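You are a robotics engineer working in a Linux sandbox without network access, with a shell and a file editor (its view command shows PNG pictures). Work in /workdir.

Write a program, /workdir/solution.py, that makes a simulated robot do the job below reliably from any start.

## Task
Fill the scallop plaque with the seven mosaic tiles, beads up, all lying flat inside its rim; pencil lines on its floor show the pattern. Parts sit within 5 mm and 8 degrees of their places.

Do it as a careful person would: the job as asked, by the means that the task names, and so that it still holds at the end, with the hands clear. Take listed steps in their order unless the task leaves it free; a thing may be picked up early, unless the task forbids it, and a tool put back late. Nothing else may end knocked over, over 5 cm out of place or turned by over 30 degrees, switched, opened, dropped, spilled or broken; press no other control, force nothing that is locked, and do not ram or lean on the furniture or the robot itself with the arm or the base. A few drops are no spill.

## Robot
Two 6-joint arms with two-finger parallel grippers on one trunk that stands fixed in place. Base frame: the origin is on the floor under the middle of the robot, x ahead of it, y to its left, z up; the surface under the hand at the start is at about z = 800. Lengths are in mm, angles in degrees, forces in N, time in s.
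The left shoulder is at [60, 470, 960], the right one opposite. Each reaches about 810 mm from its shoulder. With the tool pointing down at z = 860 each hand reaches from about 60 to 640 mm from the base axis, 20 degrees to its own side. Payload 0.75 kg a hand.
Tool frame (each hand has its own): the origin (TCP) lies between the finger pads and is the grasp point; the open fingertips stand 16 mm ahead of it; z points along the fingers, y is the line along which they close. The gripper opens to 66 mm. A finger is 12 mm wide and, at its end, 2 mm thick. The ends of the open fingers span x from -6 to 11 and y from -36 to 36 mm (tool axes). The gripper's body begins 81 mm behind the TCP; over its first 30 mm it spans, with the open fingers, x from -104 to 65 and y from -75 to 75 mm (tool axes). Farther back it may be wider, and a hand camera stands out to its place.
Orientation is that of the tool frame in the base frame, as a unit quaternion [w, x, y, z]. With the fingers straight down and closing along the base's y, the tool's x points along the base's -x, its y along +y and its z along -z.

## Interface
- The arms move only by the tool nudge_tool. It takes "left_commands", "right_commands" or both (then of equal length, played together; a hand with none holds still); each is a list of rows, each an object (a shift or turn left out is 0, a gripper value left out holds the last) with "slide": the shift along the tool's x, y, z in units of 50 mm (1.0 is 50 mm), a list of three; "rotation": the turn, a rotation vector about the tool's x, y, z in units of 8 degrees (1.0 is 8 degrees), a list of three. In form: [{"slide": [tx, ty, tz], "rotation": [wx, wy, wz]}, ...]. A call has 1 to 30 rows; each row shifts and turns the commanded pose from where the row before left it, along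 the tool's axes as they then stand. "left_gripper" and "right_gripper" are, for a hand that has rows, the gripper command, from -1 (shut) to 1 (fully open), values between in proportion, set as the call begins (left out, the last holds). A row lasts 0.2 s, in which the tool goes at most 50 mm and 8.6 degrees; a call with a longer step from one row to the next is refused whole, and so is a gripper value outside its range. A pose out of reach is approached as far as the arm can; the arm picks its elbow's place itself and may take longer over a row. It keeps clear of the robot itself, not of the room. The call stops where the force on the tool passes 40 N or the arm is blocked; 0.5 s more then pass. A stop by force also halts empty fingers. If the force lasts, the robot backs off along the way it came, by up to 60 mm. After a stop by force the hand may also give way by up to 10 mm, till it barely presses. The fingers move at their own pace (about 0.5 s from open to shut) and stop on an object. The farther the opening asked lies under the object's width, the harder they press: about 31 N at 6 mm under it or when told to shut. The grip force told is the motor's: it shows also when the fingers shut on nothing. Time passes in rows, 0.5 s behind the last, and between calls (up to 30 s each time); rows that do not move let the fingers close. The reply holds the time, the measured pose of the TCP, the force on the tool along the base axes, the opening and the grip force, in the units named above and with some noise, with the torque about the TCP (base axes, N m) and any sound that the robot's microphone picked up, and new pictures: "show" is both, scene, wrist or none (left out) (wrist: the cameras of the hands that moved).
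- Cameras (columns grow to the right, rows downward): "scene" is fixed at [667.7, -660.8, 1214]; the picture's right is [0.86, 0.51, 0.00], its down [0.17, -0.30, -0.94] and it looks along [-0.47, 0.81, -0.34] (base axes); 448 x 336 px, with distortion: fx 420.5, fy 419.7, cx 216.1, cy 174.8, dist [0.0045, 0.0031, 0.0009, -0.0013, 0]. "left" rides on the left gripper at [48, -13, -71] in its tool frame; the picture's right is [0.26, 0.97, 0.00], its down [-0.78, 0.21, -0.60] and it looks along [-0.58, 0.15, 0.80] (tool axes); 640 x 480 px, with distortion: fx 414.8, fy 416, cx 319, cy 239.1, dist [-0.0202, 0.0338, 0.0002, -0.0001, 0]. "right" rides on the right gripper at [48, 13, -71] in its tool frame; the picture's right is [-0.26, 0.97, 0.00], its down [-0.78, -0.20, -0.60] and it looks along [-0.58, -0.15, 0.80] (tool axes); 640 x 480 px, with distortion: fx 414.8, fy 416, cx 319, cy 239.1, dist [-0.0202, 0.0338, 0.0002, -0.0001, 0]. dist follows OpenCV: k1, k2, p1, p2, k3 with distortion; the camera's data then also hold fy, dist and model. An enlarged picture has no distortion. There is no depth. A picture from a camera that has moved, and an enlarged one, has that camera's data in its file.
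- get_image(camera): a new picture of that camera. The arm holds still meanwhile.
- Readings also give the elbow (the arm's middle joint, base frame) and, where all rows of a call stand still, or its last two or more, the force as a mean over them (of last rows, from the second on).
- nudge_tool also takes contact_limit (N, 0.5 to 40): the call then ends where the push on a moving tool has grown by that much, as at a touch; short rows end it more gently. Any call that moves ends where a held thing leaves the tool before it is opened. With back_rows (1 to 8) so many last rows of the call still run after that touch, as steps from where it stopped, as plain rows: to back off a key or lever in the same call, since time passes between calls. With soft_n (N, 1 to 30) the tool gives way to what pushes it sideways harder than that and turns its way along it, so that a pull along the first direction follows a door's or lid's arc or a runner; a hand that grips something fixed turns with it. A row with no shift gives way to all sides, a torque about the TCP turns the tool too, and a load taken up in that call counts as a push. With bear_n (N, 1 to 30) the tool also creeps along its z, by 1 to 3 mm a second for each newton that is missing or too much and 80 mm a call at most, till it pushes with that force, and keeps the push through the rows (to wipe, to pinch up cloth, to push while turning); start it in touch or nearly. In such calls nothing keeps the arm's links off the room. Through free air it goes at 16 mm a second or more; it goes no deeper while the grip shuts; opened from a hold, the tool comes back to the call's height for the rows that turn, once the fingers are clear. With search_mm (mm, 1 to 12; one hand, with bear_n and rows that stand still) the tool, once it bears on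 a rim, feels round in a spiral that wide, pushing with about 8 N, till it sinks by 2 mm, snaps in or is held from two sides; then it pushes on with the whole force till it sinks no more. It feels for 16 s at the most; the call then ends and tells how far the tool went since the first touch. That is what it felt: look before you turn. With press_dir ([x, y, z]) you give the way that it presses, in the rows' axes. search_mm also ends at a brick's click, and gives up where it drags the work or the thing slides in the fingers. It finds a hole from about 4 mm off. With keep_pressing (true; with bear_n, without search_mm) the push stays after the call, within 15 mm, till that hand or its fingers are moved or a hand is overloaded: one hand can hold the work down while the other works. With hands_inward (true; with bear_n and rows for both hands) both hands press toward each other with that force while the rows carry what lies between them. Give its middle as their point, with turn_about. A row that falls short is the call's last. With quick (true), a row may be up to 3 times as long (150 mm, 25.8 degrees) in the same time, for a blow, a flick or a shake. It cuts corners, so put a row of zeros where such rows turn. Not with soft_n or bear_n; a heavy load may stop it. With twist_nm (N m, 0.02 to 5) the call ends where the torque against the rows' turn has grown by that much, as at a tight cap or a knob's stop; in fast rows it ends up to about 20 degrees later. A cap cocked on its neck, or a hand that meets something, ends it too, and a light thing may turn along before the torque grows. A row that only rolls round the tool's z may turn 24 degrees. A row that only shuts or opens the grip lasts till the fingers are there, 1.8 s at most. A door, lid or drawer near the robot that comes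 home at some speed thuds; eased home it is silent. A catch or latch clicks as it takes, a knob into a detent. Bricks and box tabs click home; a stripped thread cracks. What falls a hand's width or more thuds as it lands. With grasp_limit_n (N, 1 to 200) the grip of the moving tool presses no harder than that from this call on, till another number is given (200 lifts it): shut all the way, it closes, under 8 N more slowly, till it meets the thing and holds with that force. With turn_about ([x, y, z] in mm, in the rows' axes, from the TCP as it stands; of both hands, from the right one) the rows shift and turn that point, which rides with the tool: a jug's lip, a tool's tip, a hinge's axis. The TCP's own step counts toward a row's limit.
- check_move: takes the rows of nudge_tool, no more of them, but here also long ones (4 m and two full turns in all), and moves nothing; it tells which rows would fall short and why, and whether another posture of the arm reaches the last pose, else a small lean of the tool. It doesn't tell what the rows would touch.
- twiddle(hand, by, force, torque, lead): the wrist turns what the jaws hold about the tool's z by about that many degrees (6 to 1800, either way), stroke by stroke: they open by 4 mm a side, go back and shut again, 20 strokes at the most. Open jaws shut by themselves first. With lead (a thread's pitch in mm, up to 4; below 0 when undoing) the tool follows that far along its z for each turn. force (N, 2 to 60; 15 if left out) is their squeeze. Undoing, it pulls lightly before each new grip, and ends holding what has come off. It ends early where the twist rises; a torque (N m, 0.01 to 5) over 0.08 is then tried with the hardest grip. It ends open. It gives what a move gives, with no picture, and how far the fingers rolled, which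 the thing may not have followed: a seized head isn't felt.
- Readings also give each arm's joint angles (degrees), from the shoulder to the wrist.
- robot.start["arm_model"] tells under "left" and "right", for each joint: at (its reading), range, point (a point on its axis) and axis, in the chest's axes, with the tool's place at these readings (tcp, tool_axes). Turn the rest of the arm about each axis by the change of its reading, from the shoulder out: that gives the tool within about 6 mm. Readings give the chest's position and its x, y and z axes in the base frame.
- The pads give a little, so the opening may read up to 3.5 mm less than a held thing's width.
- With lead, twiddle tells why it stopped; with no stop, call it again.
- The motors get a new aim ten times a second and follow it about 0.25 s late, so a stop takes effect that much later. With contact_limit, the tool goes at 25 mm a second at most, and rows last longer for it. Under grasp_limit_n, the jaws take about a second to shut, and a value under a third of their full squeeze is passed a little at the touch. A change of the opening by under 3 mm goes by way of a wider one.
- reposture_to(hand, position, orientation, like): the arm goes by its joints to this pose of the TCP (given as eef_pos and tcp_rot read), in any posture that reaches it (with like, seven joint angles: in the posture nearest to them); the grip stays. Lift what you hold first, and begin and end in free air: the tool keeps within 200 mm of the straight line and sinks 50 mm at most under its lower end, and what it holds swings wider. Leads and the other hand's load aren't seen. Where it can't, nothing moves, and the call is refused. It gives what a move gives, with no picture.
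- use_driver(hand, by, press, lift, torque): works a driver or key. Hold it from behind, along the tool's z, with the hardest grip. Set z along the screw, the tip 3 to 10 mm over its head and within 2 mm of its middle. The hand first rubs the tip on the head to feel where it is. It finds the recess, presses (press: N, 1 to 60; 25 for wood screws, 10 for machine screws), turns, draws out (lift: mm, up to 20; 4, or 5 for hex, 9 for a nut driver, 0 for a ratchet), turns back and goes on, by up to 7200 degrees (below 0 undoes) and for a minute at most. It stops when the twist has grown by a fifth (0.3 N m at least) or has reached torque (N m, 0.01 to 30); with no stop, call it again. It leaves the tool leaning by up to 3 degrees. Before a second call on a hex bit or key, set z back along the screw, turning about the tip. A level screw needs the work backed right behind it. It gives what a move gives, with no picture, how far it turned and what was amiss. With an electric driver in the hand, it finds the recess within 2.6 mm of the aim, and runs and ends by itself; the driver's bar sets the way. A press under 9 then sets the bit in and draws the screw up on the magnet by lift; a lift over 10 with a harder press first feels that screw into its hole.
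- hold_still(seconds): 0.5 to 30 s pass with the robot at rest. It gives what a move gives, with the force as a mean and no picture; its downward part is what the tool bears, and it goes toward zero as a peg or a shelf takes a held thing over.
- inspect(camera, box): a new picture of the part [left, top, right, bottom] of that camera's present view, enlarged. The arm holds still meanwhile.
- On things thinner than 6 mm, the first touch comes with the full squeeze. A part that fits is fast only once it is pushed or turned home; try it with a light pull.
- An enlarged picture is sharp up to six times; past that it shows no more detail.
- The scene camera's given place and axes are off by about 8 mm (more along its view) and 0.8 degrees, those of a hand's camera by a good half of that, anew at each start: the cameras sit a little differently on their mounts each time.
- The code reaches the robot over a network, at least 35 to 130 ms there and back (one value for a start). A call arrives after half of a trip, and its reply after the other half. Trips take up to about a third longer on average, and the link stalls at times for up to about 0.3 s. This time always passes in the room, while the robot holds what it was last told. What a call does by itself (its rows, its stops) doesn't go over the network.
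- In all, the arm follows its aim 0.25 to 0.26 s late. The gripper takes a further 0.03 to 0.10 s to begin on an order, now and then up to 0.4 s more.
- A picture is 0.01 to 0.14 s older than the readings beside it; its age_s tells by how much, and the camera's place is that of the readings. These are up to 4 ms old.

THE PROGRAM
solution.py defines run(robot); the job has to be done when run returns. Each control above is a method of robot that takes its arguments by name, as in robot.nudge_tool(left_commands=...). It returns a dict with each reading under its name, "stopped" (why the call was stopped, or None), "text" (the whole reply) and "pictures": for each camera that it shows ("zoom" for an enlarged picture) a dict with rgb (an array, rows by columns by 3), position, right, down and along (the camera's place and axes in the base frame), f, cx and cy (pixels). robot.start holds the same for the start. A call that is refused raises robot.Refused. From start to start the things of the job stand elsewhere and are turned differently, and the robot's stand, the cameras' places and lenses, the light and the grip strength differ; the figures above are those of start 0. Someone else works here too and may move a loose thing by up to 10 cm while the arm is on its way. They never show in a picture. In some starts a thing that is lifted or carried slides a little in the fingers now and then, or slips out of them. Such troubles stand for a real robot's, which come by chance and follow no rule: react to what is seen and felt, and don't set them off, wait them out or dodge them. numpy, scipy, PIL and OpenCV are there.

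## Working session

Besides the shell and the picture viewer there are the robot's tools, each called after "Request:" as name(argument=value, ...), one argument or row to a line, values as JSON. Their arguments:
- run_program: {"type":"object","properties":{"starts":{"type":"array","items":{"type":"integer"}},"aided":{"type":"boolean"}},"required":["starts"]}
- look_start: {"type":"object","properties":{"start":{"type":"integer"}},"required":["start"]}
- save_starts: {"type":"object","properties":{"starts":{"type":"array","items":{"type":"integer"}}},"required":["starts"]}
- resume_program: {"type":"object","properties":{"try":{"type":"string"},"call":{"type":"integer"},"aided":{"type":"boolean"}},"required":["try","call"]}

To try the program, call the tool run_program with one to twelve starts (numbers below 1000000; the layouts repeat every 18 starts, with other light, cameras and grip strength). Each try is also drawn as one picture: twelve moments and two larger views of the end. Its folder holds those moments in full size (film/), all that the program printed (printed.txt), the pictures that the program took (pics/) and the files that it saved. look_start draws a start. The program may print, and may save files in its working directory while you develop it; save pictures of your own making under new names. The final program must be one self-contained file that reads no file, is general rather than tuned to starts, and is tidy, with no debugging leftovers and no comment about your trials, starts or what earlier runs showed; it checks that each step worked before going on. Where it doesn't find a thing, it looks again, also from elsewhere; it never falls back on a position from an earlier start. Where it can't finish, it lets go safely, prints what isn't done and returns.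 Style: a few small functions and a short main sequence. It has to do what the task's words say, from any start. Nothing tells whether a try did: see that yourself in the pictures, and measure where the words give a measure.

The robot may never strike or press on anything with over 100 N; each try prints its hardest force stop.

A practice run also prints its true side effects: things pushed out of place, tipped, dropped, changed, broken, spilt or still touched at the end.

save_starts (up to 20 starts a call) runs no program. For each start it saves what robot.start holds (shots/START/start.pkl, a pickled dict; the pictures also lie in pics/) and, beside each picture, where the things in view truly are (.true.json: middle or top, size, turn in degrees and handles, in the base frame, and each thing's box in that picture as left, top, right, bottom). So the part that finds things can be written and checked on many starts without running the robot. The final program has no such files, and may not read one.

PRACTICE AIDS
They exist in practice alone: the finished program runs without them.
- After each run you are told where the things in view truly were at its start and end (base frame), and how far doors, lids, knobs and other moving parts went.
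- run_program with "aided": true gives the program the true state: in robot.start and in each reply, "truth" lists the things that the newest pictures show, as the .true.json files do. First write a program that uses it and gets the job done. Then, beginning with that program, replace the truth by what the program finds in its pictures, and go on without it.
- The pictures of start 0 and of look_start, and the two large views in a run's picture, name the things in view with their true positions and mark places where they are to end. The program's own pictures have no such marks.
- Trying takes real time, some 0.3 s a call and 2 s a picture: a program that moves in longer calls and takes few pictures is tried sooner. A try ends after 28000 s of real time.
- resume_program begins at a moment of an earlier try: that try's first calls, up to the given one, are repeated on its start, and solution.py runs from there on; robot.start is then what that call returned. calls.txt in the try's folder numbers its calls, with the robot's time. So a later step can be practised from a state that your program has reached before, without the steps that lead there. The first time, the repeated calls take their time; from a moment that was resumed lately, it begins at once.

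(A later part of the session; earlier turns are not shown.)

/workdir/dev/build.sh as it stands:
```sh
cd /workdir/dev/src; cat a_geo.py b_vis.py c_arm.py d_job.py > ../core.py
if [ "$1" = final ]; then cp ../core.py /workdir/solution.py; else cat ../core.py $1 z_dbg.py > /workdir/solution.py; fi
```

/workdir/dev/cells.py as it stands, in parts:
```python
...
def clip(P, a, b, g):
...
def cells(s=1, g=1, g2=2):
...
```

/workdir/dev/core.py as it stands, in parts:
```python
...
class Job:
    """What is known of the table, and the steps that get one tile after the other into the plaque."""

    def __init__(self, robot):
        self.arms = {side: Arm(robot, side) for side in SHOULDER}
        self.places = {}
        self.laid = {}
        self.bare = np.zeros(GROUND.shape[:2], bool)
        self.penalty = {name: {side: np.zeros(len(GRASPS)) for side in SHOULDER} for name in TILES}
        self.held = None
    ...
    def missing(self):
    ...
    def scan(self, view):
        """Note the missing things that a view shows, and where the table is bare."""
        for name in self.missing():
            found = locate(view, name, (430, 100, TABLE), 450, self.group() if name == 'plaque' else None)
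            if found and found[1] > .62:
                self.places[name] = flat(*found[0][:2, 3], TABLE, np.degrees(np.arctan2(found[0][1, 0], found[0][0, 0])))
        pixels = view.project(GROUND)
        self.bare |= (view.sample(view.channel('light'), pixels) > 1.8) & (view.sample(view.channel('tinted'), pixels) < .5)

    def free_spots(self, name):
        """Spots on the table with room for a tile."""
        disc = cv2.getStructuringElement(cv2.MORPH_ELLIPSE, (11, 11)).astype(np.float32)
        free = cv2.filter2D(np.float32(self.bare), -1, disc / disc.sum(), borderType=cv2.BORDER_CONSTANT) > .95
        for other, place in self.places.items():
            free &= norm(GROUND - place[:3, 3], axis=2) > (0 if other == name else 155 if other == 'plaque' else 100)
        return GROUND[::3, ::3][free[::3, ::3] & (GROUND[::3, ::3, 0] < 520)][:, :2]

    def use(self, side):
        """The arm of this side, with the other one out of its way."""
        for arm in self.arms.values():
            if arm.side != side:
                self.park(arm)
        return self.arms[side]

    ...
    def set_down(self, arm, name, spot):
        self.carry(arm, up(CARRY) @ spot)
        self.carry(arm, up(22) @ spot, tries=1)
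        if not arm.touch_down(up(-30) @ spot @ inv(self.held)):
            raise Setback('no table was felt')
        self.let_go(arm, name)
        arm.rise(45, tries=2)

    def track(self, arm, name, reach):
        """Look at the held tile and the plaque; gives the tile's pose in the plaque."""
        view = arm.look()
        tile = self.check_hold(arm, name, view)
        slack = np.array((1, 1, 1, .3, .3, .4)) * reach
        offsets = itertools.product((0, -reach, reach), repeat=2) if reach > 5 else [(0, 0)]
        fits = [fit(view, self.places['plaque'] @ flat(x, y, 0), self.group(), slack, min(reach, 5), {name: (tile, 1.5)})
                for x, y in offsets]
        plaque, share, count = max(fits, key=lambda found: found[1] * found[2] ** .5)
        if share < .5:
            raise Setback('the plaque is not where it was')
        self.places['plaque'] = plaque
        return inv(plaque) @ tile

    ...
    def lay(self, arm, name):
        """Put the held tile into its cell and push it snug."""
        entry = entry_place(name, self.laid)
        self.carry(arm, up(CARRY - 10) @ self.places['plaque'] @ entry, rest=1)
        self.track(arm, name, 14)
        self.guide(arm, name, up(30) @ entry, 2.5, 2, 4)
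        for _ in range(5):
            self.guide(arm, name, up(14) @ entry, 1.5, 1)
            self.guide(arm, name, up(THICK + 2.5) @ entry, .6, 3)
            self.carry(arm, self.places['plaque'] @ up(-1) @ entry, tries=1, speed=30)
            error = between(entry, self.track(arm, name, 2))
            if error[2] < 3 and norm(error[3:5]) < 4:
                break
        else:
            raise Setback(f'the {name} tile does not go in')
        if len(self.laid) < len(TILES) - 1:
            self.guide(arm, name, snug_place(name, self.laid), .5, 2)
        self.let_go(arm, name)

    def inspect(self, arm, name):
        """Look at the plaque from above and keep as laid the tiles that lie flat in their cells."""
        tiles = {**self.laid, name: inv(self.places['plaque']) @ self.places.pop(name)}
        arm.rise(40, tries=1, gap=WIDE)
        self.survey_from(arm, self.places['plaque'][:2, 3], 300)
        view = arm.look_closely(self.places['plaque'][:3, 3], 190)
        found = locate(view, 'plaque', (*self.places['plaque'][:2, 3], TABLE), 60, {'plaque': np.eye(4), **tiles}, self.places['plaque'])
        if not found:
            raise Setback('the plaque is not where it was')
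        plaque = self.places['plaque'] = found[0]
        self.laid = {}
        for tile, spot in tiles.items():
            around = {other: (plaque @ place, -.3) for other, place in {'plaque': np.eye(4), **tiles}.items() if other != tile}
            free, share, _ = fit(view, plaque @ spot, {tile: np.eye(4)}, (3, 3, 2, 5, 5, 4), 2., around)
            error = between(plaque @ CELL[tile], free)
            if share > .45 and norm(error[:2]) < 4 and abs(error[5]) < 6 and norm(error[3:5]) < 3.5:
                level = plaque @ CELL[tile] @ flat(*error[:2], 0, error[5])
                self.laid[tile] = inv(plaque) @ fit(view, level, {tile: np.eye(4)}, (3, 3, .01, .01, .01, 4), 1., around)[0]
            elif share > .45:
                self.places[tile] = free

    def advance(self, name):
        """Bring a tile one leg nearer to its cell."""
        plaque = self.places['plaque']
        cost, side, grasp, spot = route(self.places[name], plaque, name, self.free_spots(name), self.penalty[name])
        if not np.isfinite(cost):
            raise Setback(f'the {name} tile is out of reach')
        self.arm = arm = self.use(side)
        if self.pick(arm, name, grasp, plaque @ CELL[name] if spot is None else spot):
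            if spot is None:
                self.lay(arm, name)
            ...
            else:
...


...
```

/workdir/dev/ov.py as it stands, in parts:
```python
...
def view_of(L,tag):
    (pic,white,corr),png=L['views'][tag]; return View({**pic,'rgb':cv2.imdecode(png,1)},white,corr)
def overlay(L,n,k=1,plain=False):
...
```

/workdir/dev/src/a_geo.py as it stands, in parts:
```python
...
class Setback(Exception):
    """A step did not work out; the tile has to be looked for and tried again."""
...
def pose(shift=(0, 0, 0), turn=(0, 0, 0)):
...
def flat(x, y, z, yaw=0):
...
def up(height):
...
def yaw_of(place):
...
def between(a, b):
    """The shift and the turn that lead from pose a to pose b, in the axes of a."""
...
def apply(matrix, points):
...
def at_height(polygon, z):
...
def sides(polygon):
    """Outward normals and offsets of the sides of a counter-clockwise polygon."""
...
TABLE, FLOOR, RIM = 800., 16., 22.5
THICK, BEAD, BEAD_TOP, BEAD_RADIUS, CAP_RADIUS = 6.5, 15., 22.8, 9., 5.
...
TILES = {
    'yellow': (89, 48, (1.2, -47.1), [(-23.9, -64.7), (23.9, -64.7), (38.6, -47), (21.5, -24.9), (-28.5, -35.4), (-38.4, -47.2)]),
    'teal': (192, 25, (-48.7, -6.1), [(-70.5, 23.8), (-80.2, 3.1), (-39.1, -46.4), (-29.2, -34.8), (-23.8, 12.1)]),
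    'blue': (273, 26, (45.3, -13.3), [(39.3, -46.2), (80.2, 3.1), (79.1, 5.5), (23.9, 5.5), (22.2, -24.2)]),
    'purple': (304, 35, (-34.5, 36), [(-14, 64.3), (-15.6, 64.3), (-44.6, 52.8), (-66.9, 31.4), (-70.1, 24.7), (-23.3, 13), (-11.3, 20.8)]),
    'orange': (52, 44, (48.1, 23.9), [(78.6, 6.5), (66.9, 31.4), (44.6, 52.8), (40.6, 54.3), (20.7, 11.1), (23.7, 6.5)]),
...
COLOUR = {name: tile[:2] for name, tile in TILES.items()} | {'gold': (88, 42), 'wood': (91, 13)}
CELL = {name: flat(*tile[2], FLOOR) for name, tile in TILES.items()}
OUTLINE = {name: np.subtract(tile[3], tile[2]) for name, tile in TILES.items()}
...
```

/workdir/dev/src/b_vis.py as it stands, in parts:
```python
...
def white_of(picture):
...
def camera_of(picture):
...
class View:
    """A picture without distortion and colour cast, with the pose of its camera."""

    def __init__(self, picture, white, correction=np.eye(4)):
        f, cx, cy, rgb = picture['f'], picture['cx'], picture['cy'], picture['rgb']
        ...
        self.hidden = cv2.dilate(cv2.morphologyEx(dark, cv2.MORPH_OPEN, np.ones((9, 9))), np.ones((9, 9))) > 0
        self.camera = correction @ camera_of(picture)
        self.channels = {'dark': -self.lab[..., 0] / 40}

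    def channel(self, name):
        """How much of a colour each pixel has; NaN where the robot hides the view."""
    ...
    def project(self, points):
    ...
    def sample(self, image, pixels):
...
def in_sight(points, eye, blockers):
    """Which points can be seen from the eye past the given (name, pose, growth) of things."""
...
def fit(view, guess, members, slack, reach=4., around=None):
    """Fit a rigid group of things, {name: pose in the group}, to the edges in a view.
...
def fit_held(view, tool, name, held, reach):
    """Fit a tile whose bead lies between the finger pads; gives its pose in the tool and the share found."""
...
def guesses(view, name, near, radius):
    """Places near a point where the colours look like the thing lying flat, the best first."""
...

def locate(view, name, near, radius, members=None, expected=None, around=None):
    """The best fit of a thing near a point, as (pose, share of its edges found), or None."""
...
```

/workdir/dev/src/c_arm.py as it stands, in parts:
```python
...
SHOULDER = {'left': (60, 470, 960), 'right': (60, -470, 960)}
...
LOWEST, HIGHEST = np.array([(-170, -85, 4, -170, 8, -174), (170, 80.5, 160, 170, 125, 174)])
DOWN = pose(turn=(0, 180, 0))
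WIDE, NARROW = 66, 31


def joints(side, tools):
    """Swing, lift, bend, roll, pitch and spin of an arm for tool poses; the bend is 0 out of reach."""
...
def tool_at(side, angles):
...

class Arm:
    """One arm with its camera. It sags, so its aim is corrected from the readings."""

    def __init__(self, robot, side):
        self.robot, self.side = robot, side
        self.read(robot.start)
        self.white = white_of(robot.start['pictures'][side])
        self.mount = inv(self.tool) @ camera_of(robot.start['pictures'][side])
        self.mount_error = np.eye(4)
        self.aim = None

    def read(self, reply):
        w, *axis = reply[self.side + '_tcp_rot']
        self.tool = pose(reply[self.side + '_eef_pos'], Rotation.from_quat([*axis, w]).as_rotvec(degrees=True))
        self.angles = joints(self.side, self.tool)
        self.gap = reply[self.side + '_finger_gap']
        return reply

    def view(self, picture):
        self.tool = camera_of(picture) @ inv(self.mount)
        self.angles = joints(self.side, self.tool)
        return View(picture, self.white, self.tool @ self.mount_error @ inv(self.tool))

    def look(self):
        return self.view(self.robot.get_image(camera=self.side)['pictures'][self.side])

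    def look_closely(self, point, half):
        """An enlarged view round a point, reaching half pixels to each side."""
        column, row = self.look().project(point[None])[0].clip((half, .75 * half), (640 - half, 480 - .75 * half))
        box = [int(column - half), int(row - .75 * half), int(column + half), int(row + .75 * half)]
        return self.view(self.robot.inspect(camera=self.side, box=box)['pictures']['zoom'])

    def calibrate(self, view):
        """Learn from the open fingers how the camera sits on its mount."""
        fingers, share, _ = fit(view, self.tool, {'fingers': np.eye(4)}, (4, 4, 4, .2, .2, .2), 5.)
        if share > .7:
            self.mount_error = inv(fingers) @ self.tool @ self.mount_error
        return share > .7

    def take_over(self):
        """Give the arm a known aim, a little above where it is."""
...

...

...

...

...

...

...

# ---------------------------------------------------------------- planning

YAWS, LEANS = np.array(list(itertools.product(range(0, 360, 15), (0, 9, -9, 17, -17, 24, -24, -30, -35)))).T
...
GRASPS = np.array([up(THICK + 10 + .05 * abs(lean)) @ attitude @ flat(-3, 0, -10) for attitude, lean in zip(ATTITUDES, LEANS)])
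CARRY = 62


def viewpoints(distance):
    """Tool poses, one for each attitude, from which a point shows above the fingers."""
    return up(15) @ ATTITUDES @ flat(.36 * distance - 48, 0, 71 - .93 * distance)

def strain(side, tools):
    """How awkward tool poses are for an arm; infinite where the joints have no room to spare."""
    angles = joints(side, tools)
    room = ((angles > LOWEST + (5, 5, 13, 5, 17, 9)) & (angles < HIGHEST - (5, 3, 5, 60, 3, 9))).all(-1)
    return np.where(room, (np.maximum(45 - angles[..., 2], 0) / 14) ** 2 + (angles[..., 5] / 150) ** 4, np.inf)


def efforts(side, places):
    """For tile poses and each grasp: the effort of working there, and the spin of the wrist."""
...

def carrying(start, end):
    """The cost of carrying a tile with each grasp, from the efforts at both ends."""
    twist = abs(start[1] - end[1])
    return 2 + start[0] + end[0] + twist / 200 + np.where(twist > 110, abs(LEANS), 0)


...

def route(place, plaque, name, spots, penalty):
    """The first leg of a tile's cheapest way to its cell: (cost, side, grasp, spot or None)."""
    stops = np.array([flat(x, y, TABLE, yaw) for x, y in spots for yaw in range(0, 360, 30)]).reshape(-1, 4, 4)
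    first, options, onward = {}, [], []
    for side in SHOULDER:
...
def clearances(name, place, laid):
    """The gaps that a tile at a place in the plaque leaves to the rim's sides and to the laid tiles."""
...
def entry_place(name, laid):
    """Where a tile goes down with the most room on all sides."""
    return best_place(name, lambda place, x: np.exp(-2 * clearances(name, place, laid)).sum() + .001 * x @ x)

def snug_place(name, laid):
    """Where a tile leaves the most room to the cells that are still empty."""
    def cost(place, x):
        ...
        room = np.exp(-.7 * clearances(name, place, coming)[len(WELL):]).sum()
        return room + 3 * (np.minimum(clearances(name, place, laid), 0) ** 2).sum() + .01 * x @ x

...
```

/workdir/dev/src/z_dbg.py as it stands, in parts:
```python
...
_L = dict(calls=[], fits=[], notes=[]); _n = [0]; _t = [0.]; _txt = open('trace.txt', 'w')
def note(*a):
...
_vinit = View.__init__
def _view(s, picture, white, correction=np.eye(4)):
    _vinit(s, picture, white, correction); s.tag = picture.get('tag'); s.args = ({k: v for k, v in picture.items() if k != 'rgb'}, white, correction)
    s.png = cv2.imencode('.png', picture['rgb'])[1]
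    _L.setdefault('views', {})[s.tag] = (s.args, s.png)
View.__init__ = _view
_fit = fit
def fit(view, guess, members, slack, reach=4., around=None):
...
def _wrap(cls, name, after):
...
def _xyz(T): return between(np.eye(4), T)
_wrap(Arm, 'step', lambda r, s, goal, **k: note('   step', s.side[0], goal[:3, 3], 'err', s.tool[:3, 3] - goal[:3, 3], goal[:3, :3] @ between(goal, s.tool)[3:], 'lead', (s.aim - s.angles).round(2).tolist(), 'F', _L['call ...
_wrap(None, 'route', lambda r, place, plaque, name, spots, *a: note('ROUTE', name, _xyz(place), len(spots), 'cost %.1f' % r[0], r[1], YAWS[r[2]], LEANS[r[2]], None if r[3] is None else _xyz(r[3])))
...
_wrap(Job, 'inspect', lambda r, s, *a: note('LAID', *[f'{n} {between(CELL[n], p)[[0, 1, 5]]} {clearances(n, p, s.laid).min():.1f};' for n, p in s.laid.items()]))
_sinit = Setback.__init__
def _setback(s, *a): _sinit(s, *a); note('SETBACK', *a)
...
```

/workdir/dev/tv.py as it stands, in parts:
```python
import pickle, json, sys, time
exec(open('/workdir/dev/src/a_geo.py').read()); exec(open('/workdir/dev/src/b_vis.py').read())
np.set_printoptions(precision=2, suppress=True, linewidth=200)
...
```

```bash
cd /workdir/dev; mkdir -p old; cp src/*.py old/; python3 - <<'EOF'
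s=open('src/b_vis.py').read()
i=s.index('def locate(')
s=s[:i]+'''def likeness(view, name, place):
    """How well the patch of a tile's colour covers its face at a pose; 0 where the hue is another's."""
    face = np.array(list(itertools.product(range(-60, 60, 2), range(-60, 60, 2), [THICK])))
    eye, (normals, offsets) = apply(inv(place), view.camera[:3, 3]), sides(OUTLINE[name])
    under = face + (face - eye) * THICK / (eye[2] - THICK)
    beyond, beyond_foot = ((points[:, :2] @ normals.T - offsets).max(1) for points in (face, under))
    pixels = view.project(apply(place, face))[None]
    level = view.sample(view.channel(name), pixels)[0]
    seen = ~np.isnan(level) & in_sight(face + (0, 0, .5), eye, [(name, np.eye(4), -.3)])
    inside, outside = seen & (beyond < 0), seen & (0 < beyond) & (beyond < 12) & (beyond_foot > 0)
    _, a, b = view.sample(view.lab, pixels)[0][inside].sum(0)
    if abs((np.degrees(np.arctan2(b, a)) - COLOUR[name][0] + 180) % 360 - 180) > 16 or not inside.any():
        return 0
    return 1 - ((level[inside] < .38).sum() + (level[outside] > .38).sum()) / inside.sum()


def locate(view, name, near, radius, members=None, around=None):
    """The pose of a thing that lies at or near a pose, or None if it does not show clearly."""
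    best, best_score = None, 0
    for guess in [near, *guesses(view, name, near[:3, 3], radius)]:
        reach, least = (5., 200) if name == 'plaque' else (3., 70)
        place, share, count = fit(view, guess, members or {name: np.eye(4)}, (20, 20, 12, 3, 3, 15), reach, around)
        if share > .58 and count > least and abs(place[2, 3] - TABLE - 10) < 45:
            alike = 1 if name == 'plaque' else likeness(view, name, place)
            if alike > .5 and share + alike > best_score:
                best, best_score = place, share + alike
    return best
'''
open('src/b_vis.py','w').write(s)

s=open('src/c_arm.py').read()
i=s.index('class Arm:'); j=s.index('# ---------------------------------------------------------------- planning')
s=s[:i]+'''class Arm:
    """One arm with its camera. Its joints droop and stick, so their aim has to lead the goal."""

    def __init__(self, robot, side):
        self.robot, self.side = robot, side
        self.read(robot.start)
        self.white = white_of(robot.start['pictures'][side])
        self.mount = inv(self.tool) @ camera_of(robot.start['pictures'][side])
        self.mount_error = None
        self.droop = np.array((0, -1.3, -.2, 0, 0, 0))
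        self.aim = None

    def read(self, reply):
        w, *axis = reply[self.side + '_tcp_rot']
        self.tool = pose(reply[self.side + '_eef_pos'], Rotation.from_quat([*axis, w]).as_rotvec(degrees=True))
        self.angles = joints(self.side, self.tool)
        self.gap = reply[self.side + '_finger_gap']
        return reply

    def view(self, picture):
        """The view of a picture; the open fingers in it tell how the camera sits on its mount."""
        self.tool = camera_of(picture) @ inv(self.mount)
        self.angles = joints(self.side, self.tool)
        view = View(picture, self.white)
        if self.mount_error is None and self.gap > WIDE - 1:
            fingers, share, _ = fit(view, self.tool, {'fingers': np.eye(4)}, (4, 4, 4, .2, .2, .2), 5.)
            self.mount_error = inv(fingers) @ self.tool if share > .7 else None
        if self.mount_error is not None:
            view.camera = self.tool @ self.mount_error @ self.mount
        return view

    def look(self):
        return self.view(self.robot.get_image(camera=self.side)['pictures'][self.side])

    def look_closely(self, point, half):
        """An enlarged view round a point, reaching half pixels to each side."""
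        column, row = self.look().project(point[None])[0].clip((half, .75 * half), (640 - half, 480 - .75 * half))
        box = [int(column - half), int(row - .75 * half), int(column + half), int(row + .75 * half)]
        return self.view(self.robot.inspect(camera=self.side, box=box)['pictures']['zoom'])

    def take_over(self):
        """Give the arm a known aim, a little above where it is."""
        goal = up(20) @ self.tool
        *axis, w = Rotation.from_matrix(goal[:3, :3]).as_quat().tolist()
        self.aim = joints(self.side, goal)
        try:
            self.read(self.robot.reposture_to(hand=self.side, position=goal[:3, 3].tolist(), orientation=[w, *axis]))
        except self.robot.Refused:
            self.aim = self.angles + self.droop

    def rows(self, aim, speed):
        """The rows that take the aim evenly in the joints to a new one, with no dip on the way."""
        for count in itertools.count(1):
            path = np.array([tool_at(self.side, angles) for angles in np.linspace(self.aim, aim, count + 1)])
            path[:, 2, 3] = np.maximum(path[:, 2, 3], np.linspace(path[0, 2, 3], path[-1, 2, 3], count + 1) - 3)
            steps = np.array([between(a, b) for a, b in zip(path, path[1:])])
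            if norm(steps[:, :3], axis=1).max() <= speed / 5 and norm(steps[:, 3:], axis=1).max() <= 8.4:
                self.aim = aim
                return [{'slide': (step[:3] / 50).tolist(), 'rotation': (step[3:] / 8).tolist()} for step in steps]

    def play(self, rows, gap):
        grip = {} if gap is None else {self.side + '_gripper': 2 * gap / WIDE - 1}
        for first in range(0, len(rows), 30):
            reply = self.read(self.robot.nudge_tool(**{self.side + '_commands': rows[first:first + 30]}, **grip))
            if reply['stopped']:
                self.take_over()
                raise Setback(f"the {self.side} arm was stopped: {reply['stopped']}")

    def grip(self, gap):
        self.play([{}] * 4, gap)

    def step(self, goal, gap=None, speed=200., learn=True):
        """One move to a goal. In free air, what is left of the way tells more about the droop."""
        start, end = self.angles, joints(self.side, goal)
        if end[2] == 0 or abs(end - end.clip(LOWEST, HIGHEST)).max() > 3:
            raise Setback(f'the {self.side} arm does not reach there')
        lead = self.droop + STICKING * np.clip((end - start) / .12, -1, 1)
        rows = self.rows((start + lead).clip(LOWEST, HIGHEST), 240) + self.rows((end + lead).clip(LOWEST, HIGHEST), speed)
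        self.play(rows + [{}] * 2, gap)
        if learn:
            lead, moved = self.aim - self.angles, np.clip((self.angles - start) / .12, -1, 1)
            stuck = self.droop.clip(lead - STICKING, lead + STICKING)
            news = abs(moved) * (lead - STICKING * np.sign(moved)) + (1 - abs(moved)) * stuck - self.droop
            self.droop = (self.droop + news - .65 * news.clip(-.3, .3)).clip(-4, 4)

    def go(self, goal, within=6., **options):
        for _ in range(2):
            self.step(goal, **options)
            if norm(self.tool[:3, 3] - goal[:3, 3]) < within:
                break

    def travel(self, goal, gap=None):
        """Go to a pose high over the table, straight up first if the hand is low."""
        if self.tool[2, 3] < TABLE + CARRY + 10:
            self.go(up(TABLE + CARRY + 25 - self.tool[2, 3]) @ self.tool, speed=120)
        self.go(goal, 10, gap=gap)

    def touch_down(self, goal):
        """Sink toward the goal in short steps until the hand no longer follows; tells if it met something."""
        for height in np.arange(self.tool[2, 3] - goal[2, 3] - 3, 0, -3):
            self.step(up(height) @ goal, learn=False)
            if self.tool[2, 3] - goal[2, 3] - height > 5:
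                return True
        return False


'''+s[j:]
s=s.replace("WIDE, NARROW = 66, 31\n","STICKING = np.array((.14, .85, .5, .12, .28, .13))\nWIDE, NARROW, CARRY = 66, 34, 62\nBODY = np.array([(x, y, -81, 1) for x in (-104, 65) for y in (-75, 75)])\n").replace("CARRY = 62\n\n\ndef viewpoints","\n\ndef viewpoints")
s=s.replace('''(5, 3, 5, 60, 3, 9))).all(-1)
''','''(5, 3, 5, 60, 3, 9))).all(-1)
    room &= (tools[..., 2, :] @ BODY.T).min(-1) > TABLE + 25
''').replace("infinite where the joints have no room to spare","infinite where the joints or the gripper have no room to spare")
s=s.replace("np.exp(-2 * clearances(name, place, laid)).sum() + .001 * x @ x)","np.exp(-2 * clearances(name, place, laid)).sum() + .002 * (x * x) @ (1, 1, 4))")
s=s.replace('''    """Where a tile leaves the most room to the cells that are still empty."""''','''    """Where to push a tile, a little into the rim and its neighbours, to leave room for the others."""''')
s=s.replace("np.minimum(clearances(name, place, laid), 0) ** 2","np.minimum(clearances(name, place, laid) + .6, 0) ** 2")
open('src/c_arm.py','w').write(s)
s=open('src/b_vis.py').read()
s=s.replace("def __init__(self, picture, white, correction=np.eye(4)):","def __init__(self, picture, white):").replace("self.camera = correction @ camera_of(picture)","self.camera = camera_of(picture)")
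open('src/b_vis.py','w').write(s)
EOF
cat > src/d_job.py <<'EOF'
# ---------------------------------------------------------------- the job

GROUND = np.stack(np.meshgrid(np.arange(150, 660, 10.), np.arange(-380, 600, 10.), [TABLE]), -1)[:, :, 0]
MIDDLE = flat(410, 90, TABLE)


class Job:
    """What is known of the table, and the steps that get one tile after the other into the plaque."""

    def __init__(self, robot):
        self.arms = {side: Arm(robot, side) for side in SHOULDER}
        self.arm = self.arms['left']
        self.places = {}                                            # the plaque and the loose tiles, in the base frame
        self.missing = dict.fromkeys(('plaque', *TILES), MIDDLE)    # where to look for the things not found
        self.laid = {}                                              # the tiles that lie right, in the plaque
        self.tile = self.grasp = self.held = None                   # the tile in work, its grasp, its pose in the tool
        self.unseen = np.ones(GROUND.shape[:2])
        self.bare = np.zeros(GROUND.shape[:2], bool)
        self.penalty = {name: {side: np.zeros(len(GRASPS)) for side in SHOULDER} for name in TILES}
        self.random = np.random.default_rng(0)
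        for side, arm in self.arms.items():
            self.scan(arm.view(robot.start['pictures'][side]))
        for arm in self.arms.values():
            arm.take_over()

    # finding things

    def group(self):
        return {'plaque': np.eye(4), **self.laid}

    def lose(self, name, last_seen):
        self.places.pop(name, None)
        self.missing[name] = flat(*last_seen[:2, 3], TABLE, yaw_of(last_seen))
        self.unseen[:] = 1
        return Setback(f"the {name if name == 'plaque' else name + ' tile'} is not where it was")

    def scan(self, view):
        """Note the missing things that a view shows, and where the table is bare."""
        for name, near in list(self.missing.items()):
            place = locate(view, name, near, 520, self.group() if name == 'plaque' else None)
            if place is not None:
                self.places[name] = place
                del self.missing[name]
        light, tinted = (view.sample(view.channel(name), view.project(GROUND)) for name in ('light', 'tinted'))
        self.bare = (self.bare | (light > 1.8)) & ~(tinted > .5)
        near = norm(GROUND - view.camera[:3, 3], axis=2) < 520
        self.unseen[cv2.erode(np.uint8(near & ~np.isnan(light)), np.ones((7, 7))) > 0] *= .15

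    def use(self, side):
        """The arm of this side, with the other one out of its way."""
        for arm in self.arms.values():
            if arm.side != side:
                self.park(arm)
        self.arm = self.arms[side]
        return self.arm

    def park(self, arm):
        rest = flat(330, SHOULDER[arm.side][1], 1040) @ DOWN
        if norm(between(rest, arm.tool)[:3]) > 80:
            arm.travel(rest, WIDE)

    def look_from_above(self, point, distance, whim=0):
        """Bring a camera to where it has a point in view; whim varies the side that it looks from."""
        tools, costs = flat(*point[:2], TABLE) @ viewpoints(distance), {}
        for side, arm in self.arms.items():
            turning = abs(joints(side, tools)[:, 5] - arm.angles[5]) / 150
            costs[side] = strain(side, tools) + abs(LEANS - 17) / 15 + turning + 1.5 * (arm is not self.arm)
            costs[side] -= whim * np.cos(np.radians(YAWS) - self.random.uniform(0, 2 * np.pi))
        side = min(costs, key=lambda side: costs[side].min())
        if np.isfinite(costs[side].min()):
            self.use(side).travel(tools[costs[side].argmin()], WIDE)
        return self.arm

    def survey(self, at_least=0):
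        """Look over the table for the missing things, first round the places where they were seen last."""
        for count in range(20):
            if count >= at_least and not self.missing:
                break
            centres = [near[:3, 3] for near in self.missing.values()] or [MIDDLE[:3, 3]]
            spread = np.min([norm((GROUND - centre) * (1, .6, 1), axis=2) for centre in centres], 0)
            worth = cv2.blur(self.unseen / (1 + (spread / 170) ** 4), (15, 15), borderType=cv2.BORDER_CONSTANT)
            point = GROUND.reshape(-1, 3)[worth.argmax()]
            self.unseen[norm(GROUND - point, axis=2) < 80] *= .3
            self.scan(self.look_from_above(point, 340 if count < 8 else 270, count // 4).look())

    def free_spots(self, name):
        """Spots on the table with room for a tile."""
        disc = cv2.getStructuringElement(cv2.MORPH_ELLIPSE, (11, 11)).astype(np.float32)
        free = cv2.filter2D(np.float32(self.bare), -1, disc / disc.sum(), borderType=cv2.BORDER_CONSTANT) > .95
        for other, place in self.places.items():
            free &= norm(GROUND - place[:3, 3], axis=2) > (0 if other == name else 155 if other == 'plaque' else 100)
        return GROUND[::3, ::3][free[::3, ::3] & (GROUND[::3, ::3, 0] < 520)][:, :2]

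    # handling a tile

    def pick(self, target):
        """Take the tile by its bead and lift it."""
        arm, name, grasp = self.arm, self.tile, GRASPS[self.grasp]
        arm.travel(self.places[name] @ viewpoints(190)[self.grasp], WIDE)
        place = locate(arm.look(), name, self.places[name], 130)
        if place is None:
            raise self.lose(name, self.places[name])
        self.places[name] = place
        if not np.isfinite(carrying(efforts(arm.side, place), efforts(arm.side, target))[self.grasp]):
            raise Setback(f'the {name} tile needs another grasp')
        for height in 34, 21, 11, 4, 0, 0, 0:
            arm.step(up(height) @ place @ grasp, WIDE if height > 30 else NARROW, 120)
            place, share, _ = fit(arm.look(), place, {name: np.eye(4)}, (8, 8, 6, 2, 2, 5), 4. if height > 30 else 2.5)
            if share < .45:
                raise self.lose(name, self.places[name])
            self.places[name] = place
            if height == 0 and (abs(between(place @ grasp, arm.tool)) < (2.5, 3, 1.8, 2, 3, 4)).all():
                break
        else:
            raise Setback(f'the fingers do not get round the bead of the {name} tile')
        arm.grip(0)
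        self.held = inv(arm.tool) @ place
        arm.go(up(CARRY) @ arm.tool, 10, speed=120)
        self.check_hold(arm.look(), 3.)

    def check_hold(self, view, reach):
        """Measure how the tile sits in the fingers; gives its pose."""
        held, share = fit_held(view, self.arm.tool, self.tile, self.held, reach)
        if share < .55:
            held, share = max((fit_held(view, self.arm.tool, self.tile, pose((0, 0, sunk), (0, tilt, 0)) @ self.held, 3.)
                               for sunk in (0, 5) for tilt in (0, -10, 10)), key=lambda found: found[1])
        if self.arm.gap < 8 or share < .4:
            raise Setback(f'the {self.tile} tile does not sit in the fingers')
        self.held = held
        return self.arm.tool @ held

    def carry(self, place, **options):
        self.arm.step(place @ inv(self.held), **options)

    def let_go(self):
        """Ease the arm, open the fingers and draw them up past the bead."""
        self.arm.step(self.arm.tool, learn=False)
        self.places[self.tile] = self.arm.tool @ self.held
        self.held = None
        self.arm.grip(NARROW)
        self.arm.step(up(35) @ self.arm.tool, speed=100)

    def set_down(self, spot):
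        self.arm.travel(up(CARRY) @ spot @ inv(self.held))
        self.check_hold(self.arm.look(), 2.)
        for height in 42, 33, 26:
            self.carry(up(height) @ spot)
        if not self.arm.touch_down(up(-30) @ spot @ inv(self.held)):
            self.bare &= norm(GROUND - spot[:3, 3], axis=2) > 60
            raise Setback('no table was felt')
        self.let_go()

    def put_back(self):
        """Get the hand free after a setback: set the tile down nearby, unless it has left the fingers."""
        arm, place = self.arm, self.arm.tool @ self.held
        if arm.gap < 8:
            self.held = None
            arm.grip(NARROW)
            raise self.lose(self.tile, place)
        stops = spots_turned([*self.free_spots(self.tile), self.places[self.tile][:2, 3]])
        cost = carrying(efforts(arm.side, place), efforts(arm.side, stops), self.grasp)
        self.set_down(stops[np.argmin(cost + norm(stops[:, :3, 3] - place[:3, 3], axis=1) / 200)])

    # laying a tile

    def track(self, reach):
        """Look at the held tile and the plaque; gives the tile's pose in the plaque."""
        view = self.arm.look()
        tile = self.check_hold(view, 1.5)
        slack, around = np.array((1, 1, 1, .3, .3, .4)) * reach, {self.tile: (tile, 1.5)}
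        shifts = itertools.product((0, -reach, reach), repeat=2) if reach > 5 else [(0, 0)]
        fits = [fit(view, self.places['plaque'] @ flat(x, y, 0), self.group(), slack, min(reach, 5), around) for x, y in shifts]
        plaque, share, _ = max(fits, key=lambda found: found[1] * found[2] ** .5)
        if share < .5:
            raise self.lose('plaque', self.places['plaque'])
        self.places['plaque'] = plaque
        return inv(plaque) @ tile

    def guide(self, place, height):
        """One step of the held tile toward a height over a place in the plaque; gives where it got to."""
        self.carry(self.places['plaque'] @ up(height) @ place, speed=100, learn=height > THICK)
        return self.track(2 if height < 25 else 4)

    def insert(self, entry, heights):
        """Lower the held tile by sight; tells whether it got down between the rim and its neighbours."""
        for height in heights:
            place = self.guide(entry, height)
        if clearances(self.tile, place, self.laid).min() < -.3:
            return False
        for height in 5, 2, .5:
            place = self.guide(entry, height)
            if height < 5 and apply(place, at_height(OUTLINE[self.tile], 0))[:, 2].max() < FLOOR + 4:
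                return True
        return False

    def lay(self):
        """Put the held tile into its cell and push it snug."""
        entry = entry_place(self.tile, self.laid)
        self.arm.travel(up(CARRY - 10) @ self.places['plaque'] @ entry @ inv(self.held))
        self.track(14)
        for height in 40, 30, 23:
            self.guide(entry, height)
        for attempt in range(10):
            aside = flat(*self.random.normal(0, .5, 2) * (attempt > 2), 0)
            if self.insert(entry @ aside, (17, 12.5, 9)):
                break
            self.guide(entry, 22)
        else:
            raise Setback(f'the {self.tile} tile does not go in')
        snug = snug_place(self.tile, self.laid) if len(self.laid) < len(TILES) - 1 else entry
        for height in 1.2, 0:
            self.guide(snug, height)
        self.let_go()

    def inspect(self):
        """Look at the plaque from above and keep as laid the tiles that lie flat in their cells."""
        plaque = self.places['plaque']
        inside = [name for name in TILES if name in self.places and norm(between(plaque @ CELL[name], self.places[name])[:2]) < 12]
        doubtful = self.laid | {name: inv(plaque) @ self.places.pop(name) for name in inside}
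        self.laid, group = {}, {'plaque': np.eye(4), **doubtful}
        for whim in 0, 2, 4:
            view = self.look_from_above(plaque[:3, 3], 300, whim).look_closely(plaque[:3, 3], 190)
            found = locate(view, 'plaque', plaque, 130, group)
            if found is not None:
                plaque = self.places['plaque'] = found
                for name in list(doubtful):
                    place, share, _ = fit(view, plaque @ group[name], {name: np.eye(4)}, (3, 3, 2, 5, 5, 4), 2., others(group, plaque, name))
                    error = between(plaque @ CELL[name], place)
                    doubtful[name] = inv(plaque) @ place if share > .45 else None
                    if share > .45 and norm(error[:2]) < 4.2 and abs(error[5]) < 6 and norm(error[3:5]) < 3 and error[2] < 3:
                        level = plaque @ CELL[name] @ flat(*error[:2], 0, error[5])
                        level = fit(view, level, {name: np.eye(4)}, (3, 3, .01, .01, .01, 4), 1., others(group, plaque, name))[0]
                        self.laid[name] = inv(plaque) @ level
                        del doubtful[name]
            if not doubtful:
                return
        for name, spot in doubtful.items():
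            if spot is None:
                self.lose(name, plaque @ group[name])
            else:
                self.places[name] = plaque @ spot

    def advance(self, name):
        """Bring a tile one leg nearer to its cell."""
        plaque = self.places['plaque']
        cost, side, grasp, spot = route(self.places[name], plaque, name, self.free_spots(name), self.penalty[name])
        if not np.isfinite(cost):
            raise Setback(f'the {name} tile is out of reach')
        self.use(side)
        self.tile, self.grasp = name, grasp
        self.penalty[name][side] += np.cos(np.radians(YAWS - YAWS[grasp])).clip(0) ** 4
        self.pick(plaque @ CELL[name] if spot is None else spot)
        if spot is None:
            self.lay()
            self.inspect()
        else:
            self.set_down(spot)


def others(group, plaque, name):
    return {other: (plaque @ place, -.3) for other, place in group.items() if other != name}


def run(robot):
    job = Job(robot)
    job.survey(4)
    for _ in range(30):
        todo = [name for name in TILES if name not in job.laid]
        try:
            if job.held is not None:
                job.put_back()
            elif job.missing:
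                job.survey()
            elif todo:
                job.advance(todo[0])
            else:
                break
        except Setback as setback:
            print(setback)
    for arm in job.arms.values():
        job.park(arm)
    print('laid', list(job.laid), 'missing', list(job.missing))
EOF
python3 - <<'EOF'
s=open('/workdir/dev/src/c_arm.py').read()
s=s.replace('''def carrying(start, end):
    """The cost of carrying a tile with each grasp, from the efforts at both ends."""
    twist = abs(start[1] - end[1])
    return 2 + start[0] + end[0] + twist / 200 + np.where(twist > 110, abs(LEANS), 0)
''','''def carrying(start, end, grasp=slice(None)):
    """The cost of carrying a tile with one grasp or with each, from the efforts at both ends."""
    twist = abs(start[1] - end[1])
    return (2 + start[0] + end[0] + twist / 200 + np.where(twist > 110, abs(LEANS), 0))[..., grasp]
''').replace('''def route(place''','''def spots_turned(spots):
    return np.array([flat(x, y, TABLE, yaw) for x, y in spots for yaw in range(0, 360, 30)]).reshape(-1, 4, 4)


def route(place''').replace("    stops = np.array([flat(x, y, TABLE, yaw) for x, y in spots for yaw in range(0, 360, 30)]).reshape(-1, 4, 4)\n    first","    stops = spots_turned(spots)\n    first")
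open('/workdir/dev/src/c_arm.py','w').write(s)
s=open('/workdir/dev/src/d_job.py').read()
s=s.replace("efforts(arm.side, target))[self.grasp])","efforts(arm.side, target), self.grasp))")
open('/workdir/dev/src/d_job.py','w').write(s)

s=open('/workdir/dev/src/z_dbg.py').read()
s=s.replace('''def _view(s, picture, white, correction=np.eye(4)):
    _vinit(s, picture, white, correction); s.tag = picture.get('tag'); s.args = ({k: v for k, v in picture.items() if k != 'rgb'}, white, correction)
    s.png = cv2.imencode('.png', picture['rgb'])[1]
    _L.setdefault('views', {})[s.tag] = (s.args, s.png)
View.__init__ = _view
''','''def _view(s, picture, white):
    _vinit(s, picture, white); s.tag = picture.get('tag'); s.args = ({k: v for k, v in picture.items() if k != 'rgb'}, white)
View.__init__ = _view
''')
i=s.index("_wrap(Arm, 'step'"); j=s.index("_sinit =")
s=s[:i]+'''def _keep(v, s, picture): _L.setdefault('views', {})[v.tag] = (v.args, v.camera, cv2.imencode('.webp', picture['rgb'], [cv2.IMWRITE_WEBP_QUALITY, 101])[1], s.tool)
_wrap(Arm, 'view', _keep)
_wrap(Arm, 'step', lambda r, s, goal, *a, **k: (_L.setdefault('steps', []).append((_n[0], s.side, goal, s.aim, s.angles, s.droop, k.get('learn', True))), note('      step', s.side[0], goal[:3, 3], 'err', s.tool[:3, 3] - goal[:3, 3], goal[:3, :3] @ between(goal, s.tool)[3:], 'droop', s.droop.round(1).tolist(), s.gap)))
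_wrap(None, 'route', lambda r, place, plaque, name, spots, *a: note('ROUTE', name, _xyz(place), len(spots), 'cost %.1f' % r[0], r[1], YAWS[r[2]], LEANS[r[2]], None if r[3] is None else _xyz(r[3])))
_wrap(None, 'locate', lambda r, view, name, *a, **k: r is not None and note(' locate', name, _xyz(r), [(round(f[-1][1], 2), f[-1][2]) for f in _L['fits'][-6:] if f[-1][0] is r]))
def _hold(r, s, *a):
    s._h = 'bead %s axis %.1f yaw %.1f %.2f' % (apply(s.held, np.array([0, 0, 16.5]))[::2], np.degrees(np.arctan2(s.held[0, 2], -s.held[2, 2])), np.degrees(np.arctan2(s.held[1, 0], -s.held[0, 0])), _L['fits'][-1][-1][1])
    if sys._getframe(2).f_code.co_name != 'track': note(' hold', s.tile, s._h)
_wrap(Job, 'check_hold', _hold)
_wrap(Job, 'track', lambda r, s, reach: note('  track', s.tile, between(_L['aim'], r), 'clear %.1f' % clearances(s.tile, r, s.laid).min(), '%.2f' % _L['fits'][-1][-1][1], _L['fits'][-1][-1][2], s._h))
_wrap(None, 'entry_place', lambda r, name, laid: (_L.__setitem__('aim', r), note('ENTRY', name, between(CELL[name], r)[[0, 1, 5]], 'clear %.2f' % clearances(name, r, laid).min())))
_wrap(None, 'snug_place', lambda r, name, laid: (_L.__setitem__('aim', r), note('SNUG', name, between(CELL[name], r)[[0, 1, 5]])))
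_wrap(Job, 'insert', lambda r, s, *a: note('INSERT', s.tile, r))
_wrap(Arm, 'touch_down', lambda r, s, *a: note('TOUCH', r))
_wrap(Job, 'inspect', lambda r, s, *a: note('LAID', *[f'{n} {between(CELL[n], p)[[0, 1, 5]]} {clearances(n, p, s.laid).min():.1f};' for n, p in s.laid.items()]))
'''+s[j:]
open('/workdir/dev/src/z_dbg.py','w').write(s)
s=open('/workdir/dev/ov.py').read()
s=s.replace("(pic,white,corr),png=L['views'][tag]; return View({**pic,'rgb':cv2.imdecode(png,1)},white,corr)","(pic,white),cam,png,tool=L['views'][tag]; v=View({**pic,'rgb':cv2.imdecode(png,1)},white); v.camera=cam; v.tool=tool; return v")
open('/workdir/dev/ov.py','w').write(s)
EOF
sh build.sh; cd /workdir; python3 -c "
import cv2,numpy as np
a=(np.random.rand(48,64,3)*255).astype('uint8'); e=cv2.imencode('.webp',a,[cv2.IMWRITE_WEBP_QUALITY,101])[1]; print((cv2.imdecode(e,1)==a).all())"; df -h /workdir | tail -1; du -sh runs; cd /tmp && python3 -c "
import sys; sys.path.insert(0,'/workdir'); import solution as s
import numpy as np
laid={}
for n in s.TILES:
    e=s.entry_place(n,laid); g=s.snug_place(n,laid); print(n, s.between(s.CELL[n],e)[[0,1,5]], s.clearances(n,e,laid).min().round(2), s.between(s.CELL[n],g)[[0,1,5]]); laid[n]=s.CELL[n]
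"
```

```text
True
/dev/vda        252G  1.9G   80G   3% /
367M	runs
yellow [ 0.   3.1 -0. ] 2.71 [ 0.1 -1.4  0. ]
teal [ 3.1  4.4 -0.9] 1.6 [-1.3 -0.7  0. ]
blue [-3.1  4.9  0.3] 1.49 [ 0.8 -1.2 -0. ]
purple [ 5.5 -0.6 -0.7] 1.59 [-1.6  0.2  0.4]
orange [-5.1  0.8  0. ] 1.82 [ 2.1 -1.  -0.2]
green [-0.1 -0.8 -0. ] 0.79 [0.3 1.3 0. ]
pink [-0.1 -0.2 -0. ] 0.73 [0. 0. 0.]
```

Request:
run_program(
  starts=[0,7,9,3],
)

```text
start 0: the program ran to its end; ended at 562 s after 415 calls; force stops 0; side effects: none; picture: runs/013_start0/film.png
truly, at the start (base frame, mm): scallop plaque middle [423.0, 157.0, 811.0], turned 7.0 degrees; yellow mosaic tile middle [404.0, 8.0, 812.0], turned 39.0 degrees; teal mosaic tile middle [312.0, -146.0, 812.0], turned -21.0 degrees; pink mosaic tile middle [536.0, 437.0, 812.0], turned 65.0 degrees; blue mosaic tile middle [412.0, 355.0, 812.0], turned -22.0 degrees; purple mosaic tile middle [444.0, -137.0, 812.0], turned -1.0 degrees; green mosaic tile middle [313.0, 304.0, 812.0], turned 2.0 degrees; orange mosaic tile middle [389.0, 439.0, 812.0], turned 1.0 degrees; cream chipboard tag middle [655.0, 300.0, 801.0], turned -94.0 degrees; dark tag with a powdered star middle [655.0, 395.0, 801.0], turned -81.0 degrees
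truly, at the end (base frame, mm): scallop plaque middle [423.0, 157.0, 811.0], turned 7.0 degrees; yellow mosaic tile middle [429.0, 113.0, 828.0], turned 7.0 degrees; teal mosaic tile middle [372.0, 142.0, 828.0], turned 7.0 degrees; pink mosaic tile middle [420.0, 150.0, 828.0], turned 7.0 degrees; blue mosaic tile middle [477.0, 143.0, 828.0], turned 7.0 degrees; purple mosaic tile middle [377.0, 192.0, 828.0], turned 7.0 degrees; green mosaic tile middle [431.0, 197.0, 828.0], turned 7.0 degrees; orange mosaic tile middle [470.0, 193.0, 828.0], turned 7.0 degrees; glue cap middle [560.0, -450.0, 813.0], turned -90.0 degrees; bottle of craft glue middle [626.0, -536.0, 887.0], turned -70.0 degrees; silver filigree bead middle [642.0, -438.0, 828.0], turned 137.0 degrees; pearl middle [647.0, -450.0, 824.0], turned -10.0 degrees; pearl middle [656.0, -472.0, 827.0], turned 71.0 degrees; pearl middle [658.0, -446.0, 829.0], turned 18.0 degrees; pearl middle [657.0, -436.0, 823.0], turned 36.0 degrees; white bowl of pearls middle [660.0, -454.0, 828.0], turned -90.0 degrees
the fingers do not get round the bead of the yellow tile
the teal tile is not where it was
laid ['yellow', 'teal', 'blue', 'purple', 'orange', 'green', 'pink'] missing []
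calls 415 robot s 561.9 real s 921 cpu 110

start 7: the program ran to its end; ended at 459 s after 332 calls; force stops 0; side effects: none; picture: runs/013_start7/film.png
truly, at the start (base frame, mm): scallop plaque middle [348.0, -4.0, 811.0], turned -18.0 degrees; yellow mosaic tile middle [268.0, -172.0, 812.0], turned 175.0 degrees; teal mosaic tile middle [279.0, -247.0, 812.0], turned -72.0 degrees; pink mosaic tile middle [250.0, 318.0, 812.0], turned 73.0 degrees; blue mosaic tile middle [412.0, 245.0, 812.0], turned -56.0 degrees; purple mosaic tile middle [374.0, -216.0, 812.0], turned 73.0 degrees; green mosaic tile middle [310.0, 176.0, 812.0], turned -86.0 degrees; orange mosaic tile middle [465.0, 362.0, 812.0], turned 79.0 degrees; dark tag with a powdered star middle [605.0, 295.0, 801.0], turned -81.0 degrees; cream chipboard tag middle [605.0, 200.0, 801.0], turned -94.0 degrees; printed sheet of ice creams middle [662.0, -83.0, 801.0], its own corners [[613.0, -41.0, 800.0], [611.0, -121.0, 800.0], [711.0, -124.0, 800.0], [713.0, -44.0, 800.0]], 100% lying open; pale pink flower middle [698.0, -265.0, 827.0], turned -90.0 degrees
truly, at the end (base frame, mm): scallop plaque middle [348.0, -4.0, 811.0], turned -18.0 degrees; yellow mosaic tile middle [334.0, -47.0, 828.0], turned -18.0 degrees; teal mosaic tile middle [295.0, 2.0, 828.0], turned -18.0 degrees; pink mosaic tile middle [344.0, -10.0, 828.0], turned -19.0 degrees; blue mosaic tile middle [391.0, -40.0, 828.0], turned -18.0 degrees; purple mosaic tile middle [322.0, 47.0, 828.0], turned -18.0 degrees; green mosaic tile middle [372.0, 29.0, 828.0], turned -18.0 degrees; orange mosaic tile middle [406.0, 8.0, 828.0], turned -19.0 degrees; glue cap middle [510.0, -550.0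, 813.0], turned -90.0 degrees; bottle of craft glue middle [576.0, -636.0, 887.0], turned -70.0 degrees; silver filigree bead middle [592.0, -538.0, 828.0], turned 137.0 degrees; pearl middle [594.0, -561.0, 825.0], turned -19.0 degrees; pearl middle [597.0, -550.0, 824.0], turned -10.0 degrees; pearl middle [594.0, -574.0, 827.0], turned 66.0 degrees; pearl middle [608.0, -546.0, 829.0], turned 18.0 degrees; pearl middle [607.0, -536.0, 823.0], turned 36.0 degrees
laid ['yellow', 'teal', 'blue', 'purple', 'orange', 'green', 'pink'] missing []
calls 332 robot s 458.6 real s 766 cpu 97

start 9: the program ran to its end; ended at 542 s after 412 calls; force stops 0; side effects: none; picture: runs/013_start9/film.png
truly, at the start (base frame, mm): scallop plaque middle [317.0, 143.0, 811.0], turned -80.0 degrees; yellow mosaic tile middle [409.0, -68.0, 812.0], turned 124.0 degrees; teal mosaic tile middle [351.0, -162.0, 812.0], turned 101.0 degrees; pink mosaic tile middle [243.0, 331.0, 812.0], turned -121.0 degrees; blue mosaic tile middle [472.0, 119.0, 812.0], turned 99.0 degrees; purple mosaic tile middle [268.0, -18.0, 812.0], turned 65.0 degrees; green mosaic tile middle [352.0, 392.0, 812.0], turned 74.0 degrees; orange mosaic tile middle [466.0, 245.0, 812.0], turned 9.0 degrees; printed sheet of ice creams middle [662.0, -33.0, 801.0], its own corners [[613.0, 9.0, 800.0], [611.0, -71.0, 800.0], [711.0, -74.0, 800.0], [713.0, 6.0, 800.0]], 100% lying open; cream chipboard tag middle [605.0, 250.0, 801.0], turned -94.0 degrees; pale pink flower middle [698.0, -215.0, 827.0], turned -90.0 degrees; periwinkle daisy middle [743.0, -100.0, 818.0], turned -61.0 degrees; mint daisy middle [746.0, -72.0, 813.0], turned -61.0 degrees
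truly, at the end (base frame, mm): scallop plaque middle [317.0, 144.0, 811.0], turned -80.0 degrees; yellow mosaic tile middle [273.0, 136.0, 828.0], turned -80.0 degrees; teal mosaic tile middle [298.0, 193.0, 828.0], turned -80.0 degrees; pink mosaic tile middle [310.0, 145.0, 828.0], turned -81.0 degrees; blue mosaic tile middle [306.0, 89.0, 828.0], turned -80.0 degrees; purple mosaic tile middle [348.0, 191.0, 828.0], turned -80.0 degrees; green mosaic tile middle [358.0, 136.0, 828.0], turned -80.0 degrees; orange mosaic tile middle [355.0, 98.0, 828.0], turned -80.0 degrees; glue cap middle [510.0, -500.0, 813.0], turned -90.0 degrees; bottle of craft glue middle [576.0, -586.0, 887.0], turned -70.0 degrees; silver filigree bead middle [592.0, -488.0, 828.0], turned 137.0 degrees; pearl middle [594.0, -511.0, 825.0], turned -19.0 degrees; pearl middle [594.0, -524.0, 827.0], turned 66.0 degrees; pearl middle [597.0, -500.0, 824.0], turned -10.0 degrees; pearl middle [608.0, -496.0, 829.0], turned 18.0 degrees; pearl middle [606.0, -522.0, 827.0], turned 71.0 degrees
laid ['yellow', 'teal', 'blue', 'purple', 'orange', 'green', 'pink'] missing []
calls 411 robot s 542.3 real s 901 cpu 114

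start 3: the program ran to its end; ended at 1517 s after 1227 calls; force stops 0; side effects: none; picture: runs/013_start3/film.png
truly, at the start (base frame, mm): scallop plaque middle [473.0, 83.0, 811.0], turned -91.0 degrees; yellow mosaic tile middle [420.0, -61.0, 812.0], turned 11.0 degrees; teal mosaic tile middle [426.0, -262.0, 812.0], turned 147.0 degrees; pink mosaic tile middle [558.0, 252.0, 812.0], turned -74.0 degrees; blue mosaic tile middle [595.0, 41.0, 812.0], turned -92.0 degrees; purple mosaic tile middle [534.0, -234.0, 812.0], turned 137.0 degrees; green mosaic tile middle [415.0, 255.0, 812.0], turned 176.0 degrees; orange mosaic tile middle [548.0, 339.0, 812.0], turned 114.0 degrees; cream chipboard tag middle [755.0, 200.0, 801.0], turned -94.0 degrees; dark tag with a powdered star middle [755.0, 295.0, 801.0], turned -81.0 degrees
truly, at the end (base frame, mm): scallop plaque middle [472.0, 89.0, 811.0], turned -89.0 degrees; yellow mosaic tile middle [427.0, 88.0, 828.0], turned -89.0 degrees; teal mosaic tile middle [458.0, 140.0, 828.0], turned -89.0 degrees; pink mosaic tile middle [558.0, 252.0, 812.0], turned -74.0 degrees; blue mosaic tile middle [452.0, 38.0, 828.0], turned -89.0 degrees; purple mosaic tile middle [511.0, 133.0, 834.0], turned -84.0 degrees; green mosaic tile middle [439.0, 237.0, 812.0], turned -88.0 degrees; orange mosaic tile middle [502.0, 40.0, 828.0], turned -88.0 degrees; glue cap middle [660.0, -550.0, 813.0], turned -90.0 degrees
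the yellow tile is not where it was
no table was felt
the left arm does not reach there
the fingers do not get round the bead of the teal tile
the fingers do not get round the bead of the teal tile
the green tile does not go in
the green tile does not go in
the green tile does not go in
the green tile does not go in
the green tile does not go in
the green tile does not go in
the plaque is not where it was
laid ['yellow', 'teal', 'blue', 'purple', 'orange'] missing []
calls 1227 robot s 1517.0 real s 2786 cpu 279
```

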